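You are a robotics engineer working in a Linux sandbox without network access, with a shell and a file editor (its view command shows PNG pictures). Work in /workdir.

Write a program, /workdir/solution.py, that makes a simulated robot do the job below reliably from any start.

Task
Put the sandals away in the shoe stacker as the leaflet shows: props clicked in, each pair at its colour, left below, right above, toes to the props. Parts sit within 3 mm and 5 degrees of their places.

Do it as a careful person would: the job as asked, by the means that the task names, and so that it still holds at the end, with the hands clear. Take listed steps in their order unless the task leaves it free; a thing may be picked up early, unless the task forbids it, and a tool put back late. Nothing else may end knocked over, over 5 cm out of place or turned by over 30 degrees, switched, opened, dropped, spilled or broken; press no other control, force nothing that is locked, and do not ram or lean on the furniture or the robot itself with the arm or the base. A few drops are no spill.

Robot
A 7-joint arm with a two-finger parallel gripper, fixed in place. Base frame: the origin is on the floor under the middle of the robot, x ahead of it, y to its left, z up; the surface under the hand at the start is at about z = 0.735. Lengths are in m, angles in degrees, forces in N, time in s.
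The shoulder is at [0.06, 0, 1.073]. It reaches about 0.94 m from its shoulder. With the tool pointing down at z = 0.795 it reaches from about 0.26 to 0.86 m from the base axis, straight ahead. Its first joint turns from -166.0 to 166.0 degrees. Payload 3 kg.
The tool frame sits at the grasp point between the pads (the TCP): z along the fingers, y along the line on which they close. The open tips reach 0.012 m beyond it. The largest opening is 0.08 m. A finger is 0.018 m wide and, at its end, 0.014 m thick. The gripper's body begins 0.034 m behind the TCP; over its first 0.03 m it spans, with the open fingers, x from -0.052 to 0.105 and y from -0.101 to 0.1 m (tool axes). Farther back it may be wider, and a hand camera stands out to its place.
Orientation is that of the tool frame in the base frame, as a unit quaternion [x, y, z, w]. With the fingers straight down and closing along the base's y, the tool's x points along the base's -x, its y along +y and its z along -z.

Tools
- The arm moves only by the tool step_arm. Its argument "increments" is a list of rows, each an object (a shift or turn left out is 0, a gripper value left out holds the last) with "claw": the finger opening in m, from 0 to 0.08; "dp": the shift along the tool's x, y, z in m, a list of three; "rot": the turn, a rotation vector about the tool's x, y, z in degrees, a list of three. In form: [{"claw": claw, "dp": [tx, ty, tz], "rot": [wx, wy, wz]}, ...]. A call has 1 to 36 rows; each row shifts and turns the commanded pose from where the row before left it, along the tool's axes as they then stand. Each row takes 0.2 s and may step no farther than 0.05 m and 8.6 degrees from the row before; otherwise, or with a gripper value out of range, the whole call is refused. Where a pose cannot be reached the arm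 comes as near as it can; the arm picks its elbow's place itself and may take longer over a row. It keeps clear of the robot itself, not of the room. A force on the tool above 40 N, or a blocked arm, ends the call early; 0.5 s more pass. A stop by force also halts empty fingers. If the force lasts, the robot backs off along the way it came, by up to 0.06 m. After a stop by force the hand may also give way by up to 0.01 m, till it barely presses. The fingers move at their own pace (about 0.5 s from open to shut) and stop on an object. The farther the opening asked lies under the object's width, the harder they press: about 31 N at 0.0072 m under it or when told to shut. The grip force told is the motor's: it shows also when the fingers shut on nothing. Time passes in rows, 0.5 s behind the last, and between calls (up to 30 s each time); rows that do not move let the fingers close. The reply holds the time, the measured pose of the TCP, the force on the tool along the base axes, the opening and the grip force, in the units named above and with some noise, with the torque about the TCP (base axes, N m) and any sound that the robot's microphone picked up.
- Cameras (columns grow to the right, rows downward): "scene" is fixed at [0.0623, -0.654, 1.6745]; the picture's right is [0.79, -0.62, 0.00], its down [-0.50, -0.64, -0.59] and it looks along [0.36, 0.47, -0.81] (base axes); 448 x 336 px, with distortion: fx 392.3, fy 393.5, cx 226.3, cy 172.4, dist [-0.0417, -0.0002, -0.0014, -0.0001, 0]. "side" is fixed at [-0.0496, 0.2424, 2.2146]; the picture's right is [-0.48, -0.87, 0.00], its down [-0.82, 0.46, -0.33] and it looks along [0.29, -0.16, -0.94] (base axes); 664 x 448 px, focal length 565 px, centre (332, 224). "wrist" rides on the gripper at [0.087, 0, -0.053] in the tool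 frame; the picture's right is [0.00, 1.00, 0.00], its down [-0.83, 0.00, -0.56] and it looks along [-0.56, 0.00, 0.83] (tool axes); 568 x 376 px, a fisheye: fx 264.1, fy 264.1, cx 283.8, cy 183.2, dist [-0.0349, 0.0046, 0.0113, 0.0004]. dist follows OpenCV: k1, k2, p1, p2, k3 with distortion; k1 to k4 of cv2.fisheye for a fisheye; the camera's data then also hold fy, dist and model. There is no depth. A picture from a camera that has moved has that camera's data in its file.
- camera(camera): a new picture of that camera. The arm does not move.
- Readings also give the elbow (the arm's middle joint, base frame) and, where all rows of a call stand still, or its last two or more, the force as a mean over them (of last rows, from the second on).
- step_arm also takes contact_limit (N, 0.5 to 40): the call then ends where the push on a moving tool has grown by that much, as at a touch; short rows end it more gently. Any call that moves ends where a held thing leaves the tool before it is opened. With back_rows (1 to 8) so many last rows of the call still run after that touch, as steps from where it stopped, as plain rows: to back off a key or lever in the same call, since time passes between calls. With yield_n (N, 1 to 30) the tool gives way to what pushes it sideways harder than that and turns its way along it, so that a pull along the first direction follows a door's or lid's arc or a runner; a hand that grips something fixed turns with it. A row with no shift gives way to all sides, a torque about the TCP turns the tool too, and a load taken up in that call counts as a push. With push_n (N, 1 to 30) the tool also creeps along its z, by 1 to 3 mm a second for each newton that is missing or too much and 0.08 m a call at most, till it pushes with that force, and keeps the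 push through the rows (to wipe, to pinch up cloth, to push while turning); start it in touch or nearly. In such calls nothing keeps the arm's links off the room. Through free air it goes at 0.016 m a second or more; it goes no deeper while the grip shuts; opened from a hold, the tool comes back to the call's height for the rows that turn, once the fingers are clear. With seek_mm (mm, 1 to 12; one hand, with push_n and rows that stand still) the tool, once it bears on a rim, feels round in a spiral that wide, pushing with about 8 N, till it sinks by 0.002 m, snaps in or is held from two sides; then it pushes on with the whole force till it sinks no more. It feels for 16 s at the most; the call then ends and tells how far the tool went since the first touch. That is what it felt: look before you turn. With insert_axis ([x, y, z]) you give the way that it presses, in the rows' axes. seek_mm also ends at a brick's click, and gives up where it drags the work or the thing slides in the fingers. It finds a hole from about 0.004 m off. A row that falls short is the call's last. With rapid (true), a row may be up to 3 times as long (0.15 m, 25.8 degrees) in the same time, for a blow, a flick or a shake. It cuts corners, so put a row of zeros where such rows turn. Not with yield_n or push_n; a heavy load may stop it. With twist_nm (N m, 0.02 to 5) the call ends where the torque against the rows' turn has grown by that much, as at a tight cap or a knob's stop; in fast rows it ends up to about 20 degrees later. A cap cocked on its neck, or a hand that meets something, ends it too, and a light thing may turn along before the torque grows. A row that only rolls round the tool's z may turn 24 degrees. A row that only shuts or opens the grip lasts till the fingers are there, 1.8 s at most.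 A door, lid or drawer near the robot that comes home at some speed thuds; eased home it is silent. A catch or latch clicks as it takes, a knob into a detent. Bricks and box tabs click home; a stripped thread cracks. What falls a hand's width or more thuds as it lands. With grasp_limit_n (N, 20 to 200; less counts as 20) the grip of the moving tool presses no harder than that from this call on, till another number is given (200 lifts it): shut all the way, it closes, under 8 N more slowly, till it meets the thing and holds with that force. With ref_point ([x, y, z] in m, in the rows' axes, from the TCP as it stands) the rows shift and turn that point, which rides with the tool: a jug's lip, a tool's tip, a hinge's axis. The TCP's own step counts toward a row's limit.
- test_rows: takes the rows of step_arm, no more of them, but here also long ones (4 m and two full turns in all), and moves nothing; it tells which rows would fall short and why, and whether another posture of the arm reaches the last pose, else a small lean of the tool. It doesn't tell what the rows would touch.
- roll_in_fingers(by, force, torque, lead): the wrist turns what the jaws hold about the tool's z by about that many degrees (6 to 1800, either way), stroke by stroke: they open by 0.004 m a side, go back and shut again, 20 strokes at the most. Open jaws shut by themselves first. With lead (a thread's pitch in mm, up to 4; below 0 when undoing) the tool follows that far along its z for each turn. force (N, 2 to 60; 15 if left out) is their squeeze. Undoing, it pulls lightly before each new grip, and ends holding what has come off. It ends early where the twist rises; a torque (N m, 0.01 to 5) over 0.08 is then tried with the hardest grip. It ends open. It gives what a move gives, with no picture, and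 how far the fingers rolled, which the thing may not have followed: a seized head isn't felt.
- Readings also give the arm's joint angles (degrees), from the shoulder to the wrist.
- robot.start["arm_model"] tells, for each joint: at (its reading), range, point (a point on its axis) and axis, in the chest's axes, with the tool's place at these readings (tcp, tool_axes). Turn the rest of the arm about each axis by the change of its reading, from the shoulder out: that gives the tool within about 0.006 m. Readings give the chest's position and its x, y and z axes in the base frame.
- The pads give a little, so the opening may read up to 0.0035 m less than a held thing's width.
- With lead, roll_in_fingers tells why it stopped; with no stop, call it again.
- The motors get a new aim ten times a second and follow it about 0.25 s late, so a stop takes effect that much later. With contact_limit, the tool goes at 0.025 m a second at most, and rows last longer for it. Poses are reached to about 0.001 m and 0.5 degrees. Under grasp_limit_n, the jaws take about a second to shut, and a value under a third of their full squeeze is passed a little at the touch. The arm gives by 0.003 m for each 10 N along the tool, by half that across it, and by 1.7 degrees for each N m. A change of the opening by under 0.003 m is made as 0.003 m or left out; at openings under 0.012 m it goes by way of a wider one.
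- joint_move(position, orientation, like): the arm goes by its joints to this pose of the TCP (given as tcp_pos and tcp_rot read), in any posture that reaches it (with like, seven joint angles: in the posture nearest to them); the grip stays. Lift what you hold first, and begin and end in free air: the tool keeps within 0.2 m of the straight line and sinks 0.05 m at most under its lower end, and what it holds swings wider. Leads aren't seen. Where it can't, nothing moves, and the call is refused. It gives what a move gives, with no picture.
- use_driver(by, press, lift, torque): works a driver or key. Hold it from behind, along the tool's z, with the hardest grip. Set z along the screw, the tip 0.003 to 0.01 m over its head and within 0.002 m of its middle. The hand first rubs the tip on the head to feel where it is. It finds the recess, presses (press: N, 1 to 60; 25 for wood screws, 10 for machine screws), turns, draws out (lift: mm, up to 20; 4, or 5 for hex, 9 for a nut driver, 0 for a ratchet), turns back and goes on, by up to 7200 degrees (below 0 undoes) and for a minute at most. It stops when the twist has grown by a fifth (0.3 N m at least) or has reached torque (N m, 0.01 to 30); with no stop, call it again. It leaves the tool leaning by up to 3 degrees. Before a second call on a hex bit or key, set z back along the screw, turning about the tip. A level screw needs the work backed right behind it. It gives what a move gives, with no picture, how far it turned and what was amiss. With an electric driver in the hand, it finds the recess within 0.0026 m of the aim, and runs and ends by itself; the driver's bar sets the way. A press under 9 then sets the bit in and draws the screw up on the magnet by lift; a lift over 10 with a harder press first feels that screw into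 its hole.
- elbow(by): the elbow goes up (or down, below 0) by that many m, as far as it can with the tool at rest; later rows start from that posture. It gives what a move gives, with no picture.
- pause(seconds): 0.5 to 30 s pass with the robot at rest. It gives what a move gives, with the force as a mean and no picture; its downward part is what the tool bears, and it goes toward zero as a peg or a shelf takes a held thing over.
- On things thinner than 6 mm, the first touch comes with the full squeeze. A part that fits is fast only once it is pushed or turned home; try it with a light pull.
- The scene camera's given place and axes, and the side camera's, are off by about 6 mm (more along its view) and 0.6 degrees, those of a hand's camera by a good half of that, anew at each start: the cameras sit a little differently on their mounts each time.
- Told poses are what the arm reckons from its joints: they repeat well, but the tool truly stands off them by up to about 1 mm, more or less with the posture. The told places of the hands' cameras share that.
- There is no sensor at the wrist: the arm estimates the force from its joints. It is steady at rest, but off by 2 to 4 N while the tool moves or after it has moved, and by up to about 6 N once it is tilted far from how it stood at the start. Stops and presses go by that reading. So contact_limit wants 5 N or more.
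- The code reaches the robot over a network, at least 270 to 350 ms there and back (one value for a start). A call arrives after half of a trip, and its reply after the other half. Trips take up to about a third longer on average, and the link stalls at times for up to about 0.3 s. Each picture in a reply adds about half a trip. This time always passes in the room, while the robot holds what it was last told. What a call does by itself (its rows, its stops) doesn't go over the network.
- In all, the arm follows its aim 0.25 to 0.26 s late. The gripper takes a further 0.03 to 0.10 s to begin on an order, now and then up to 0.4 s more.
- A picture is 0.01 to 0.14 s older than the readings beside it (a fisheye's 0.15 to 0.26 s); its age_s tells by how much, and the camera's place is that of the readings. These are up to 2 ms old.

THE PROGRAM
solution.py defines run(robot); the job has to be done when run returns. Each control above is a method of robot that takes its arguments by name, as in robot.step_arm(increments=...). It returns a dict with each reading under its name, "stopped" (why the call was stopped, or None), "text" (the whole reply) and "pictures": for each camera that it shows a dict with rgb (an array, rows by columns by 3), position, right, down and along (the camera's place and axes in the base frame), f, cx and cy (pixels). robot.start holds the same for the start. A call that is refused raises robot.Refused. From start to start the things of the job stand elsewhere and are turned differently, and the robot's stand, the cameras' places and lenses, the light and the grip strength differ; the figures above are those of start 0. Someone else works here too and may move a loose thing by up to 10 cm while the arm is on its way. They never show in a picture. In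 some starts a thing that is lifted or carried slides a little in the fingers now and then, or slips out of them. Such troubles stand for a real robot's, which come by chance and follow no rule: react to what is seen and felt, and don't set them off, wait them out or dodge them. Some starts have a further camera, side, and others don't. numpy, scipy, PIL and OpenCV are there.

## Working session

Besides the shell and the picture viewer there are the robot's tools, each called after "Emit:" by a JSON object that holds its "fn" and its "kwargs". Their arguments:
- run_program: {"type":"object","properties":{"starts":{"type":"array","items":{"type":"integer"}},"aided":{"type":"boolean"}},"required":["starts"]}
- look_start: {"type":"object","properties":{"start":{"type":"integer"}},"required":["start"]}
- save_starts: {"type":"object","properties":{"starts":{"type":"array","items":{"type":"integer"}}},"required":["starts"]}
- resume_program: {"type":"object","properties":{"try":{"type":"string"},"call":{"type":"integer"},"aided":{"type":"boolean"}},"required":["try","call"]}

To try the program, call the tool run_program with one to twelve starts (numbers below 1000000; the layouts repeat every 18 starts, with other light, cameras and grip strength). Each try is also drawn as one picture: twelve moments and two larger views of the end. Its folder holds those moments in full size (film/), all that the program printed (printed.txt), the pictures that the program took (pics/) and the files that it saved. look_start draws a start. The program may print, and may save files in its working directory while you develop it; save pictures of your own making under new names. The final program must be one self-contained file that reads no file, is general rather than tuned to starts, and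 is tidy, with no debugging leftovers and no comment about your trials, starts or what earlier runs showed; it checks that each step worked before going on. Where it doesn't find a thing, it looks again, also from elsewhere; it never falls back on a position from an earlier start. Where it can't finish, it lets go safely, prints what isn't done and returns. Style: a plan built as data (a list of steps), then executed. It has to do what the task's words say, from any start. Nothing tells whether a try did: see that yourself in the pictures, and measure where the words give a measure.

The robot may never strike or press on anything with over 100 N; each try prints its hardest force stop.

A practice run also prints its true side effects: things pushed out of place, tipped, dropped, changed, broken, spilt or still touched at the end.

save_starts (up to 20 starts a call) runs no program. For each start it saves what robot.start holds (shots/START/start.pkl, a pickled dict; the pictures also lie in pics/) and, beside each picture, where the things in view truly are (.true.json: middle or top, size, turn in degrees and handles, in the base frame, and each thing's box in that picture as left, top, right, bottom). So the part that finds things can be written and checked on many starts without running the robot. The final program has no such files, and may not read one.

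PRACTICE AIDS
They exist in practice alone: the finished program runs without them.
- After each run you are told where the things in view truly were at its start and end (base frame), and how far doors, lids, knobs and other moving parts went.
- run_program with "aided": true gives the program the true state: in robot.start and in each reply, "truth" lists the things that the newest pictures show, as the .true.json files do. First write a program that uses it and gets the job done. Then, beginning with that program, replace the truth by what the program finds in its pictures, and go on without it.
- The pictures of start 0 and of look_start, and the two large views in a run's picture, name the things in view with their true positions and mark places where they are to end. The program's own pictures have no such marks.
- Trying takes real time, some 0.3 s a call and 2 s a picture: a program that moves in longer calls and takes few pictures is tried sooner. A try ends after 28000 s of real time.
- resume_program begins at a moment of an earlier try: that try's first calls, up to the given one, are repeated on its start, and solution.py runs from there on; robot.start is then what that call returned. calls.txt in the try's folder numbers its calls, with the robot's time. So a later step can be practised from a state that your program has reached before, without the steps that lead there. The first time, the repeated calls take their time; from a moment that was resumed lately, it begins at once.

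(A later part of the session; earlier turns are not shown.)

```bash
cd /workdir && ls runs/029_start240 runs/029_start240/film | head -40; cat > r029.txt <<'E'
240 546 191 777 0; 547 192 811 -90; 524 192 825 0; 546 92 777 1; 547 93 811 -90; 525 91 825 1; 546 -7 777 0; 548 -7 811 -90; 525 -8 825 1; 647 193 795 -90; 647 93 795 -90; 647 -7 795 90; 547 92 763 -90
241 546 193 777 -1; 547 193 811 -90; 524 193 825 0; 547 93 777 0; 548 94 811 -90; 525 94 825 0; 547 -6 777 0; 548 -7 811 -90; 526 -7 825 -1; 647 194 795 -90; 648 94 795 -90; 648 -6 795 90; 548 94 763 -90
242 392 593 777 45; 392 594 811 -45; 377 579 825 46; 463 522 777 45; 464 524 811 -45; 447 506 825 45; 533 453 777 46; 534 453 811 -45; 519 437 825 45; 463 665 795 -45; 534 594 795 135; 605 524 795 -45; 464 523 763 -45
243 321 522 777 46; 322 522 811 -45; 305 507 825 46; 391 451 777 45; 392 452 811 -45; 375 436 825 46; 463 380 777 45; 463 382 811 -45; 448 366 825 45; 392 594 795 -45; 463 523 795 -45; 534 452 795 -45; 392 452 763 -45
244 286 556 777 43; 287 558 811 -45; 270 543 825 46; 357 487 777 45; 357 487 811 -45; 341 471 825 45; 427 416 777 45; 428 416 811 -45; 412 400 825 45; 358 628 795 -46; 429 557 795 -45; 499 487 795 -46; 358 487 763 -45
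245 546 142 777 0; 547 141 811 -90; 526 143 825 1; 547 40 777 -2; 548 42 811 -90; 524 43 825 1; 546 -58 777 1; 547 -58 811 -90; 525 -58 825 0; 647 142 795 -91; 647 42 795 90; 647 -58 795 -91; 547 42 763 -90
246 318 595 777 46; 319 596 811 -44; 303 580 825 46; 389 527 777 47; 390 526 811 -44; 375 510 825 45; 461 456 777 45; 462 457 811 -44; 447 441 825 46; 388 668 795 -44; 460 598 795 -44; 532 529 795 -44; 390 527 763 -44
247 322 521 777 44; 323 523 811 -45; 306 506 825 45; 393 451 777 45; 393 452 811 -45; 377 435 825 44; 462 380 777 44; 463 381 811 -45; 448 365 825 44; 394 593 795 -46; 464 522 795 134; 535 452 795 -45; 393 452 763 -45
248 319 595 777 46; 320 596 815 -44; 305 581 829 46; 390 525 777 45; 391 527 811 -44; 375 510 825 47; 463 457 777 46; 462 458 811 -44; 447 441 825 47; 389 668 795 -44; 461 598 795 -44; 533 529 795 135; 391 527 763 -44
249 647 192 777 1; 647 192 811 -90; 624 192 825 0; 646 92 777 0; 647 92 811 -90; 625 92 825 0; 646 -8 777 -1; 647 -7 811 -90; 626 -8 825 1; 748 192 795 -90; 748 92 795 -90; 748 -8 795 -90; 648 92 763 -90
250 358 417 777 45; 359 417 811 -45; 343 401 825 45; 430 346 777 45; 430 346 811 -45; 414 330 825 45; 499 274 777 44; 499 275 811 -45; 484 259 825 45; 430 487 795 -45; 501 416 795 135; 571 345 795 135; 430 346 763 -45
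251 357 486 777 44; 357 488 811 -45; 341 472 825 45; 428 416 777 45; 428 417 811 -45; 412 400 825 45; 498 346 777 45; 499 346 811 -45; 484 329 825 44; 428 558 795 -45; 499 487 795 -45; 570 417 795 -45; 428 417 763 -45
E
python3 ev.py r029.txt; for s in 240 241 242 243 244 245 246 247 248 249 250 251; do grep -h -E "left the tool|TROUBLE|INSPECT.*False|click (False|True False)" runs/029_start$s/log.txt | sed "s/^/$s /" | cut -c1-170; done
```

```text
runs/029_start240:
calls.txt
cases.pkl
film
film.png
log.txt
pics
printed.txt
solution.py
tape.pkl

runs/029_start240/film:
00_0s.png
01_24s.png
02_73s.png
03_97s.png
04_124s.png
05_154s.png
06_193s.png
07_234s.png
08_295s.png
09_368s.png
10_432s.png
11_533s.png
240 worst 1.5 mm (part 2 [-1.5  0.   0. ]), 1.0 deg
241 worst 2.4 mm (part 2 [-2.3 -0.9  0. ]), 1.1 deg
242 worst 2.5 mm (part 5 [-2.5  0.   0. ]), 0.9 deg
243 worst 2.0 mm (part 5 [-1.8  0.7  0. ]), 1.0 deg
244 worst 2.1 mm (part 2 [-1.1  1.8  0. ]), 2.0 deg
245 worst 2.0 mm (part 3 [ 0. -2.  0.]), 2.0 deg
246 worst 1.8 mm (part 6 [-1.8 -0.4  0. ]), 1.0 deg
247 worst 2.1 mm (part 6 [-2.1  0.3  0. ]), 1.0 deg
248 worst 4.2 mm (part 1 [-0.6 -1.   4. ]), 1.0 deg
249 worst 2.5 mm (part 2 [-2.5  0.   0. ]), 1.0 deg
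250 worst 2.4 mm (part 7 [-2.1  1.   0. ]), 0.9 deg
251 worst 2.2 mm (part 8 [-1.3 -1.8  0. ]), 1.1 deg
lower [-1.16 -0.17  0.   -0.19] [0.55 0.76 0.   0.76]
deck [-1.04  0.08  0.11 -0.02] [0.55 0.66 0.66 0.06]
upper [-1.17 -0.05  0.11  0.15] [0.75 0.71 0.66 0.66]
prop [-0.77 -0.17  0.   -0.22] [0.3  0.59 0.   0.39]
241 [209 p42 381.5]    >> step_arm ['stopped in row 5: the held thing left the tool; the commanded pose is now the measured one'] F [0.3, -2.6, 1.1]
241 [210 p42 383.3] TROUBLE <run_path>.Trouble: it slipped out of the fingers [ 505.5 -124.6  836.8   -0.5   -0.1    0.3] w 0.0
242 [160 p33 328.3] TROUBLE <run_path>.Trouble: the left blue sandal is not where it was [ 162.1  611.2  907.2 -133.9    0.     0.1] w 48.5
242 [216 p48 441.6]  INSPECT left blue sandal blue False [-2.  -0.2  0.4  0.   0.6 -1.3]
242 [219 p49 444.8]  INSPECT left blue sandal blue False [-2.2 -0.2  0.3  0.1  0.6 -1.3]
243 [185 p39 351.2] TROUBLE <run_path>.Trouble: the fingers met something at the deck [ 229.6  594.8  765.5 -135.   -11.8   -0.6] w 74.2
243 [282 p60 559.0]    >> step_arm ['stopped in row 11: the held thing left the tool; the commanded pose is now the measured one'] F [2.7, 1.3, 0.8]
243 [283 p60 560.9] TROUBLE <run_path>.Trouble: it slipped out of the fingers [133.5 641.2 875.3 157.4  -3.2   0.2] w 31.0
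244 [184 p40 390.7]    >> step_arm ['stopped in row 6: the held thing left the tool; the commanded pose is now the measured one'] F [-1.3, -0.8, -0.9]
244 [185 p40 392.5] TROUBLE <run_path>.Trouble: it slipped out of the fingers [187.2 398.  861.9 135.    0.4  -0.2] w 0.0
245 [ 40 p10  94.5]    >> step_arm ['stopped in row 6: the held thing left the tool; the commanded pose is now the measured one'] F [-1.4, -0.9, 0.8]
245 [ 41 p10  96.3] TROUBLE <run_path>.Trouble: it slipped out of the fingers [414.  -88.9 877.5  -0.2 -11.4  -0.1] w 0.0
245 [197 p44 390.5] TROUBLE <run_path>.Trouble: the fingers missed the left blue sandal [741.3 373.6 752.3 155.1   2.3   1.2] w 31.2
247 [171 p36 337.6]    >> step_arm ['stopped in row 4: the held thing left the tool; the commanded pose is now the measured one'] F [-0.6, 1.7, -1.5]
247 [172 p36 339.4] TROUBLE <run_path>.Trouble: it slipped out of the fingers [225.  362.3 832.4 -45.    0.   -0.6] w 0.0
247 [217 p48 443.0] TROUBLE <run_path>.Trouble: the fingers met something at the deck [225.6 362.3 763.5 -45.   -0.4   0.3] w 66.3
248 [156 p34 359.1] TROUBLE <run_path>.Trouble: the left blue sandal is not where it was [ 62.4 583.8 907.6  44.7   0.    0.4] w 48.2
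249 [289 p57 573.1]    >> step_arm ['stopped in row 18: the held thing left the tool; the commanded pose is now the measured one'] F [1.0, -0.1, 0.6]
249 [290 p57 575.0] TROUBLE <run_path>.Trouble: it slipped out of the fingers [ 590.4 -108.5  875.4  -29.6    8.6   -0.1] w 30.9
249 [346 p72 684.9]  INSPECT right blue sandal blue False [-2.6  1.6  0.2 -0.3  0.9  0.4]
249 [349 p73 688.4]  INSPECT right blue sandal blue False [-2.5  1.6  0.3 -0.3  0.7  0.4]
249 [368 p77 715.4]  INSPECT right blue sandal blue False [ 1.6 -1.4  0.3 -0.1  0.8 -0.2]
249 [371 p78 718.8]  INSPECT right blue sandal blue False [ 1.6 -1.4  0.4 -0.2  0.8 -0.3]
```

```bash
cd /workdir && cat build.sh && ./build.sh final && wc -l solution.py && awk 'length>120' solution.py | wc -l && grep -n -i -E "res248|debug|open\(|pickle|truth|trial|start [0-9]" solution.py
```

```text
#!/bin/sh
cd /workdir
if [ "$1" = final ]; then cat src/*.py > solution.py; else cat src/*.py debug.py $1 > solution.py; fi
python3 -c "import ast;ast.parse(open('solution.py').read())" && wc -l solution.py
1619 solution.py
1619 solution.py
0
```

```bash
cd /workdir && sed -n 1,420p solution.py
```

```text
"""Put the sandals away in the shoe stacker, as its leaflet shows.

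The parts are found by fitting their known shapes to pictures from the hand camera. Lengths are
in millimetres and angles in degrees; a pose is a 4x4 matrix in the robot's base frame.
"""
from collections import namedtuple
from contextlib import suppress
from copy import copy
from itertools import islice, product

import cv2
import numpy as np
from numpy.linalg import inv, norm
from scipy.interpolate import CubicSpline
from scipy.optimize import least_squares
from scipy.spatial.transform import Rotation


# ------------------------------------------------------------------------------------ geometry

UP = np.array([0.0, 0.0, 1.0])


def pose(x=0, y=0, z=0, yaw=0, pitch=0, roll=0):
    """A pose from its place and angles; a positive pitch raises its x axis."""
    T = np.eye(4)
    T[:3, :3] = Rotation.from_euler('ZYX', [yaw, -pitch, roll], degrees=True).as_matrix()
    T[:3, 3] = x, y, z
    return T


def nudge(step):
    """The pose, or poses, of a shift and a rotation vector (six numbers)."""
    step = np.asarray(step, float)
    T = np.tile(np.eye(4), step.shape[:-1] + (1, 1))
    T[..., :3, :3] = Rotation.from_rotvec(step[..., 3:], degrees=True).as_matrix()
    T[..., :3, 3] = step[..., :3]
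    return T


def offset(A, B):
    """The shift and rotation vector that lead from pose A to pose B, along A's axes."""
    D = inv(A) @ B
    return np.r_[D[:3, 3], Rotation.from_matrix(D[:3, :3]).as_rotvec(degrees=True)]


def apply(T, points):
    return points @ T[..., :3, :3].swapaxes(-1, -2) + T[..., None, :3, 3]


def raised(T, by):
    T = T.copy()
    T[2, 3] += by
    return T


def backed(hand, by):
    """A hand pose drawn back as steeply as its pads can slide along what is between them."""
    way = UP - hand[:3, 1] * hand[2, 1]
    return pose(*by * way / (norm(way) + 1e-9)) @ hand


def at_height(T, z):
    return raised(T, z - T[2, 3])


def wrap(angle):
    return (angle + 180) % 360 - 180


def heading(T):
    """The direction, seen from above, at right angles to the pose's y axis."""
    return np.degrees(np.arctan2(-T[0, 1], T[1, 1]))


def slant(T):
    """The angle between a pose's z axis and the vertical."""
    return np.degrees(np.arccos(np.clip(T[2, 2], -1, 1)))


def lattice(xs, ys, zs):
    return np.array(list(product(xs, ys, zs)), float)


def boxes(*spans):
    """Boxes from spans (x0, x1, y0, y1, z0, z1), each as the map of the unit cube onto it."""
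    spans = np.array(spans, float).reshape(-1, 3, 2)
    B = np.tile(np.eye(4), (len(spans), 1, 1))
    B[:, range(3), range(3)] = abs(spans[..., 1] - spans[..., 0]) / 2
    B[:, :3, 3] = spans.mean(2)
    return B


def corners(solids):
    return apply(solids, lattice((-1, 1), (-1, 1), (-1, 1))).reshape(-1, 3)


def gap(A, B):
    """The clearance between two sets of boxes, at most 60; below zero where they overlap."""
    reach = [abs(S[:, :3, :3]).sum(2) for S in (A, B)]
    apart = A[:, None, :3, 3] - B[None, :, :3, 3]
    i, j = np.nonzero((abs(apart) - reach[0][:, None] - reach[1]).max(2) < 60)
    if not len(i):
        return 60.0
    a, b = A[i, :3, :3].swapaxes(1, 2), B[j, :3, :3].swapaxes(1, 2)
    axes = np.hstack([a, b, np.cross(a[:, :, None], b[:, None]).reshape(-1, 9, 3)])
    length = norm(axes, axis=2)
    spans = abs(axes @ np.hstack([a, b]).swapaxes(1, 2)).sum(2)
    clear = (abs(axes @ apart[i, j, :, None])[..., 0] - spans) / np.maximum(length, 1e-6)
    return min(60.0, np.where(length > 1e-3, clear, -np.inf).max(1).min())


def hidden(points, eye, solids):
    """Which of the points are hidden from the eye by the boxes."""
    into = inv(solids)
    inner = 1 - 0.6 / norm(solids[:, :3, :3], axis=1)[:, None]
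    start = apply(into, points)
    way = apply(into, eye[None]) - start + 1e-9
    t0, t1 = (-inner - start) / way, (inner - start) / way
    enter, leave = np.minimum(t0, t1).max(2), np.maximum(t0, t1).min(2)
    return ((leave > np.maximum(enter, 0)) & (enter < 1)).any(0)


# -------------------------------------------------------------------------------------- shapes

RED, YELLOW, BLUE, VIVID, PALE, SLATE, DARK, LINE = range(8)
COLOURS = {'yellow': YELLOW, 'red': RED, 'blue': BLUE}

# edges: rows of a point, the edge's direction, the way to its paler side (zero if not known) and
#   from where it shows: 1 only from its paler side, -1 only from the other, 0 from anywhere.
# patches: (points, tint, weight); a negative weight says that the points must not show the tint.
# under: the shape as it shows when it lies upside down, if that is known.
Shape = namedtuple('Shape', 'edges patches solids under', defaults=[None])


def facing(shape, T):
    """The shape as it shows from above when it has this pose."""
    return shape.under if shape.under and slant(T) > 115 else shape


def line(*stops, paler=0, rim=False, step=3.0, margin=1.5):
    """Edge rows along straight pieces; paler is 1 or -1 for the left or right side, or 'up'."""
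    rows = []
    for a, b in zip(np.array(stops[:-1], float), np.array(stops[1:], float)):
        length = norm(b - a)
        way = (b - a) / length
        side = UP if paler == 'up' else paler * np.cross(UP, way)
        for s in np.linspace(margin, length - margin, max(2, round(length / step))):
            rows.append([*(a + s * way), *way, *side, rim])
    return np.array(rows)


def ring(x0, x1, y0, y1, z, **options):
    return line((x0, y0, z), (x1, y0, z), (x1, y1, z), (x0, y1, z), (x0, y0, z), **options)


def posts(xs, ys, z0, z1):
    return np.vstack([line((x, y, z0), (x, y, z1)) for x, y in product(xs, ys)])


def curve(stops, count, closed=False):
    """Edge rows along a smooth curve through the stops."""
    stops = np.array(stops + stops[:1] if closed else stops, float)
    along = np.r_[0, np.cumsum(norm(np.diff(stops, axis=0), axis=1))]
    spline = CubicSpline(along, stops, bc_type='periodic' if closed else 'natural')
    s = (np.arange(count) + 0.5) * along[-1] / count
    way = spline(s, 1) / norm(spline(s, 1), axis=1)[:, None]
    return np.c_[spline(s), way, np.zeros((count, 4))]


def placed(edges, T):
    turn = T[:3, :3].T
    return np.c_[apply(T, edges[:, :3]), edges[:, 3:6] @ turn, edges[:, 6:9] @ turn, edges[:, 9]]


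def joined(*members):
    """One shape out of (shape, pose) pairs."""
    return Shape(np.vstack([placed(shape.edges, T) for shape, T in members]),
                 [(apply(T, points), tint, weight) for shape, T in members for points, tint, weight in shape.patches],
                 np.concatenate([T @ shape.solids for shape, T in members]))


BAYS = (100, 0, -100)


def base_shape():
    """Origin: the middle of the middle bay. x runs from the cradles to the sockets."""
    edges, solids = [], [(-117.5, 117.5, -155, 155, -14.5, -0.5)]
    for y in BAYS:
        socket, cradle = (88.4, 113.5, y - 24.5, y + 24.5), (-111.5, -88.9, y - 34, y + 34)
        edges += [ring(-82.4, 82.4, y - 31.9, y + 31.9, 0, step=6, margin=12),
                  ring(-75.1, 75.1, y - 24.8, y + 24.8, 0, paler=1, step=6, margin=9),
                  ring(*socket, 12.7, paler=1, rim=True), ring(*socket, 0.4, paler='up', step=4),
                  ring(92.8, 109.1, y - 20.2, y + 20.2, 12.7, paler=-1),
                  line((-88.9, y + 34, 26.6), (-111.5, y + 34, 26.6), (-111.5, y - 34, 26.6),
                       (-88.9, y - 34, 26.6), paler=1, rim=True, step=4),
                  line((-88.9, y - 29, 19), (-88.9, y + 29, 19), paler=1, rim=True, step=4),
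                  ring(*cradle, 0.4, paler='up', step=4)]
        solids += [(*socket, 0, 12.7), (*cradle, 0, 19), (-111.5, -107.1, y - 34, y + 34, 19, 26.6),
                   (-111.5, -88.9, y + 30.1, y + 34, 19, 26.6), (-111.5, -88.9, y - 34, y - 30.1, 19, 26.6)]
    patches = [(np.vstack([BAY_FRAME + (0, y, 0) for y in BAYS]), VIVID, 2),
               (lattice((-60, 0, 60), [y + d for y in BAYS for d in (-14, 14)], (0,)), PALE, 1),
               (lattice((-100, -30, 30, 100), (-145, -50, 50, 145), (0,)), DARK, 1),
               (lattice((-100,), [y + d for y in BAYS for d in (-25, 0, 25)], (20,)), PALE, 1)]
    return Shape(np.vstack(edges), patches, boxes(*solids))


def prop_shape():
    """Origin: the middle of the tenon's foot. The ears stand apart along y."""
    t, w, ear, tenon, waist, shoulder = 7.55, 34.7, 30.4, 19.65, 14.8, 64.1
    edges = [ring(-t, t, -ear, ear, shoulder), ring(-t, t, ear, w, 75), ring(-t, t, -w, -ear, 75),
             ring(-t, t, -tenon, tenon, 0), posts((-t, t), (-w, w), waist, 75),
             posts((-t, t), (-ear, ear), shoulder, 75), posts((-t, t), (-tenon, tenon), 0, waist)]
    for s in (-1, 1):
        edges.append(line((-t, s * tenon, waist), (-t, s * w, waist), (t, s * w, waist), (t, s * tenon, waist)))
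    body = np.vstack([lattice((-4, 4), (-30, -10, 10, 30), (20, 40, 60)), lattice((0,), (-15, 15), (5,)),
                      lattice((0,), (-32.5, 32.5), (70,))])
    around = np.vstack([lattice((0,), (-43, 43), (20, 40, 60)), lattice((0,), (-15, 15), (80,)),
                        lattice((-17, 17), (-25, 0, 25), (20, 60))])
    solids = boxes((-t, t, -w, w, waist, shoulder), (-t, t, -tenon, tenon, 0, waist + 2),
                   (-t, t, ear, w, shoulder - 2, 75), (-t, t, -w, -ear, shoulder - 2, 75))
    return Shape(np.vstack(edges), [(body, SLATE, 2), (around, SLATE, -1)], solids)


def deck_shape():
    """Origin: the middle of the underside. x runs from the lip to the far end."""
    w, stripes = 28.8, -78.2 + 20 * np.arange(9)
    edges = [ring(-105.1, 111, -w, w, 8.9, paler=1, step=4), ring(-110.4, -105.1, -w, w, 20.5, step=6),
             ring(-111, 111, -w, w, 0.4, paler='up', step=5)]
    for x, side in product(stripes, (-1, 1)):
        edges.append(line((x - 1.54 * side, -22, 9.3), (x - 1.54 * side, 22, 9.3), paler=side, step=8, margin=3))
    around = np.vstack([lattice((-80, -25, 25, 80), (-39, 39), (9,)), lattice((120,), (-15, 15), (9,))])
    patches = [(lattice((-88, -48, -8, 32, 72, 104), (-23, 23), (9,)), PALE, 2),
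               (lattice(stripes, (-12, 12), (9,)), LINE, 1),
               (lattice((-108,), (-20, 0, 20), (21,)), PALE, -0.5), (around, PALE, -1)]
    solids = boxes((-111, 111, -w, w, 0, 9), (-110.6, -105, -w, w, 7, 20.6))
    slab = np.vstack([ring(-111, 111, -w, w, 9, paler=1, step=4), edges[2]])
    plain = [(patches[0][0], PALE, 2), (patches[1][0] - (1.8, 0, 0), LINE, -2), (around, PALE, -1)]
    underside = joined((Shape(slab, plain, solids[:1]), pose(z=9, roll=180)))
    return Shape(np.vstack(edges), patches, solids, underside)


def sandal_shape(tint, side):
    """Origin: the middle of the sole's underside. x runs to the toe; side is 1 for a left one."""
    outline = curve([(x, side * y, 14.1 + 0.72 * (x / 80 + (x / 80) ** 2)) for x, y in INSOLE], 110, closed=True)
    outline[:, 6:9] = side * np.cross(UP, outline[:, 3:6])
    edges = [outline[(outline[:, 0] < 17) | (outline[:, 0] > 58)],
             line(*[(x, y, 13.7) for x, y in LETTERS[side]], paler=-1, step=5.5, margin=1.2)]
    for x, middle, outward, shows, (top, flank, foot) in STRAP_RIMS:
        stops = (-24, foot), (-16, flank), (0, top), (16, flank), (24, foot)
        edges.append(curve([(x, side * middle + y, z) for y, z in stops], 14))
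        edges[-1][:, 6:] = outward, 0, 0, shows
    strap = np.vstack([lattice((25, 36, 47), (-7, 7), (35,)), lattice((25, 36, 47), (-22, 22), (28,))])
    patches = [(strap, tint, 2), (lattice((-69, -28, -12, 2, 66), (-9 * side, 9 * side), (14,)), PALE, 1),
               (outline[::6, :3] - 1.5 * outline[::6, 6:9] - UP, tint, 1),
               (lattice((-58, -49, -40), (2.7,), (14,)), LINE, 0.5)]
    sole = boxes((-80, 5, -20.8 * side, 25 * side, 0, 13.5), (5, 66, -29.5, 29.5, 0, 13.5),
                 (66, 80, -22.5 * side, 17.5 * side, 0, 13.5))
    arch = [pose(36, y, z, pitch=pitch, roll=-roll) @ boxes((-16, 16, -half, half, -3.5, 0))[0]
            for y, z, pitch, roll, half in ((0, 36.6, -9, 0, 10), (15, 34, -7, 25, 9), (-15, 34, -7, -25, 9),
                                            (26, 22.5, 0, 68, 10), (-26, 22.5, 0, -68, 10))]
    return Shape(np.vstack(edges), patches, np.array([*sole, *arch]), outsole_shape(outline, tint, side))


def outsole_shape(insole, tint, side):
    """A sandal as it shows from below, from the outline of its insole."""
    along, outward = insole[:, 3:6], -insole[:, 6:9]
    rim = insole[:, :3] + 2.4 * outward - 13 * UP
    edges = [np.c_[rim + z * UP, along, outward, np.full(len(rim), shows)] for z, shows in ((0, -1), (10.2, 1))]
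    patches = [(lattice(range(-65, 66, 26), (-7 * side, 11 * side), (0,)), tint, 2.5),
               ((rim - 4 * outward)[::6], tint, 2), ((rim + 12 * outward)[::6], tint, -1)]
    return Shape(np.vstack(edges), patches, boxes((-70, 70, -14, 14, 3, 12)))


def leaflet_shape():
    """Origin: the middle of the bottom edge. It is known by its dark picture of the stacker from above."""
    face = pose(pitch=60)
    patches = [(lattice((73,), (y,), (0,)), tint, 0.5) for y, tint in ((-82, RED), (-126, YELLOW), (-170, BLUE))]
    patches += [(lattice((30, 70, 110), (-62, -104, -148, -190), (0,)), DARK, 1),
                (lattice((10, 45, 100), (-48, -82, -126, -170, -202), (0,)), PALE, 1)]
    return Shape(placed(ring(17.5, 121.5, -194.5, -57, 0, paler=-1), face),
                 [(apply(face, points), tint, weight) for points, tint, weight in patches],
                 face @ boxes((0, 306, -210, 210, -12, -1)))


def board_shape():
    """Origin: the middle of the top."""
    xs, ys = range(-150, 151, 30), range(-400, 401, 50)
    inside = np.vstack([lattice((-165, 165), ys, (0,)), lattice(xs, (-440, 440), (0,))])
    outside = np.vstack([lattice((185,), ys, (0,)), lattice(xs, (-460, 460), (0,))])
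    return Shape(ring(-175, 175, -450, 450, 0, paler=-1, step=10), [(inside, DARK, 1), (outside, DARK, -1)],
                 boxes((-175, 175, -450, 450, -8, 0)))


LEAFLET_PRINT = pose(pitch=60) @ boxes((55, 306, -210, 210, -2, 0))
BAY_FRAME = np.vstack([lattice((-50, 0, 50), (-28.4, 28.4), (0,)), lattice((-79, 79), (0,), (0,))])
INSOLE = [(-77, 2.1), (-73.8, -9.7), (-64.9, -16.7), (-53.4, -18.3), (-33.4, -17.7), (-13.4, -17.5),
          (1.7, -19.6), (19.9, -23.9), (36.7, -25.8), (53.4, -25.5), (67.5, -21.9), (75.5, -13.8),
          (77, -2.9), (74.3, 8.1), (65.6, 17.2), (53.6, 22.9), (36.5, 25), (16.6, 25.6),
          (1.7, 23.5), (-13.4, 22.2), (-33.4, 22.1), (-53.3, 21.7), (-64.2, 19.4), (-72.4, 12.8)]
STRAP_RIMS = [(20, 1.1, -1, -1, (39.5, 36.1, 29)), (20, 1.1, -1, 1, (36.8, 33, 22.6)),
              (52.2, -1.3, 1, -1, (34.4, 31.7, 25.8)), (52.2, -1.3, 1, 1, (31.7, 28.6, 19.5))]
LETTERS = {1: [(-35.4, 4.8), (-60.5, 4.8), (-60.5, -5.2), (-56.5, -5.2), (-56.5, 0.1), (-35.4, 0.1), (-35.4, 4.8)],
           -1: [(-35.4, 5.4), (-60.5, 5.4), (-60.5, -6.3), (-37.9, -6.3), (-35.4, -3.3), (-35.4, 5.4)]}
BASE, PROP, DECK, LEAFLET, BOARD = base_shape(), prop_shape(), deck_shape(), leaflet_shape(), board_shape()


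# -------------------------------------------------------------------------------------- vision

FULL, SUBLEVELS = 255, 32


def ramp(value, low, high):
    return np.clip((value - low) / (high - low), 0, 1)


def blurred(image, width):
    return cv2.GaussianBlur(image.astype(np.float32), (0, 0), width)


def sample(image, pixels, mode=cv2.INTER_LINEAR):
    """The image's values at an array of (column, row) places with two leading axes."""
    return cv2.remap(image, pixels.astype(np.float32), None, mode).astype(np.float32)


class View:
    """A picture from the hand camera, with the lens and the place that it was taken from.

    Its maps run from 0 to FULL: field is where it shows the room, free where no finger is in the way.
    """

    def __init__(self, picture, hand, fingers, mount):
        self.told = np.eye(4)
        axes = np.array([picture['right'], picture['down'], picture['along']]).T
        self.told[:3, :3] = Rotation.from_matrix(axes).as_matrix()
        self.told[:3, 3] = np.array(picture['position']) * 1000
        self.camera = self.told @ mount
        self.focal = np.array([picture['f'], picture['fy']])
        self.centre = np.array([picture['cx'], picture['cy']])
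        self.bend = np.r_[picture['dist'][::-1], 1]
        self.picture, rgb = picture['rgb'], blurred(picture['rgb'], 0.7)
        r, g, b = rgb.transpose(2, 0, 1)
        layers = np.dstack([(r + g + b) / 3, 1.5 * (b - r), 1.5 * g - 0.75 * (r + b), rgb.min(2)])
        self.layers = np.int16(layers * SUBLEVELS)
        rows, columns = np.indices(r.shape)
        palm = self.project(apply(hand, lattice((-23,), range(-150, 151, 10), (34,))))
        self.field = FULL * np.uint8((np.hypot(columns - self.centre[0], rows - self.centre[1]) < 268) & (rows > 7)
                                     & (rows < np.minimum(np.interp(columns, *palm.T), len(r) - 8)))
        self.fingers, self.tints = hand @ fingers, None
        self.free = self.field * (rows < len(r) - 40) * self.beside(self.fingers)

    def beside(self, solids):
        """A map that is 0 where the boxes show and 1 elsewhere."""
        mask = np.ones_like(self.field)
        for solid in solids:
            outline = cv2.convexHull(self.project(apply(solid, lattice(*[(-1.1, 0, 1.1)] * 3))).astype(np.int32))
            cv2.fillConvexPoly(mask, outline, 0)
        return mask

    def without(self, solids):
        """This view with the tints blanked where the boxes show."""
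        view, mask = copy(self), self.beside(solids)
        view.free, view.tints = self.free * mask, [tint * mask for tint in self.tints]
        return view

    def project(self, points, camera=None):
        camera = self.camera if camera is None else camera
        q = (points - camera[:3, 3]) @ camera[:3, :3]
        radius = np.hypot(q[..., 0], q[..., 1]) + 1e-9
        angle = np.minimum(np.arctan2(radius, q[..., 2]), 1.5)
        scale = angle * np.polyval(self.bend, angle * angle) / radius
        return self.centre + self.focal * q[..., :2] * scale[..., None]

    def sees(self, points, solids=()):
        seen = sample(self.field, self.project(points)[None])[0] > FULL / 2
        seen[seen] = ~hidden(points[seen], self.camera[:3, 3], np.array([*self.fingers, *solids]))
        return seen

    def sees_edges(self, edges, solids):
        on_paler_side = ((self.camera[:3, 3] - edges[:, :3]) * edges[:, 6:9]).sum(1)
        return self.sees(edges[:, :3], solids) & (on_paler_side * edges[:, 9] >= 0)

    def classify(self, grey):
        """Make a map for each tint. Colours count relative to the grey board as it is lit nearby."""
        rgb = (blurred(self.picture, 1.06) + 3) / np.float32(grey + 3)
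        coarse = np.log(rgb[::4, ::4])
        level = coarse.mean(2, keepdims=True)
        board = (abs(coarse - level).max(2) < 0.035) * (abs(level[..., 0]) < 0.42) * (self.free[::4, ::4] > 0)
        sums = blurred(np.dstack([coarse * board[..., None], board]), 14)
        rgb /= cv2.resize(np.exp(sums[..., :3] / (sums[..., 3:] + 0.02)), rgb.shape[1::-1])
        r, g, b = rgb.transpose(2, 0, 1)
        light, low, cool = rgb.mean(2), np.float32(self.layers[..., 3]) / SUBLEVELS, np.log(b / r)
        red = ramp(1 - np.maximum(g, b) / r, 0.25, 0.45) * ramp(r, 0.5, 0.8)
        yellow = ramp(1 - b / g, 0.2, 0.4) * ramp(g / r, 0.65, 0.75) * ramp(g, 0.7, 1.0)
        blue = ramp(1 - r / b, 0.22, 0.42)
        vivid = np.maximum.reduce([red, yellow, blue])
        unlined = cv2.morphologyEx(light, cv2.MORPH_CLOSE, np.ones((7, 7)))
        pale = ramp(unlined, 1.15, 1.45) * (1 - vivid)
        slate = np.maximum(ramp(cool, 0.025, 0.075), ramp(light, 0.8, 0.65) * ramp(cool, -0.05, 0))
        slate *= ramp(cool, 0.35, 0.25) * ramp(light, 1.6, 1.35)
        dark = ramp(light, 1.3, 1.0) * (1 - vivid)
        around = cv2.morphologyEx(low, cv2.MORPH_CLOSE, np.ones((11, 11)))
        thin = cv2.dilate(ramp(1 - (low + 5) / (around + 5), 0.08, 0.22), np.ones((3, 3)))
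        thin *= ramp(unlined, 0.6, 0.9) * (1 - vivid)
        self.tints = [np.uint8(m * self.free) for m in (red, yellow, blue, vivid, pale, slate, dark, thin)]

    def find_edges(self, edges, reach):
        """For each edge row: the way across it in the picture, how far off it shows, how clearly.

        Distances are in pixels or, very close to the camera, in larger grains.
        """
        at, ahead, beside = self.project(edges[:, :3] + [[[0]], [[0.1]], [[0]]] * edges[:, 3:6]
                                         + [[[0]], [[0]], [[0.1]]] * edges[:, 6:9])
        along = (ahead - at) / (norm(ahead - at, axis=1)[:, None] + 1e-9)
        across = along[:, ::-1] * (-1, 1)
        paler = np.sign(((beside - at) * across).sum(1))[:, None]
        steps = np.arange(-reach - 1.5, reach + 1.6, 0.5)
        grain = np.maximum(1, 100 / norm(edges[:, :3] - self.camera[:3, 3], axis=1))[:, None]
        trace = at[:, None] + steps[:, None] * (grain * across)[:, None]
        profile = sum(sample(self.layers, trace + k * along[:, None], cv2.INTER_CUBIC) for k in (-1.5, 0, 1.5))
```

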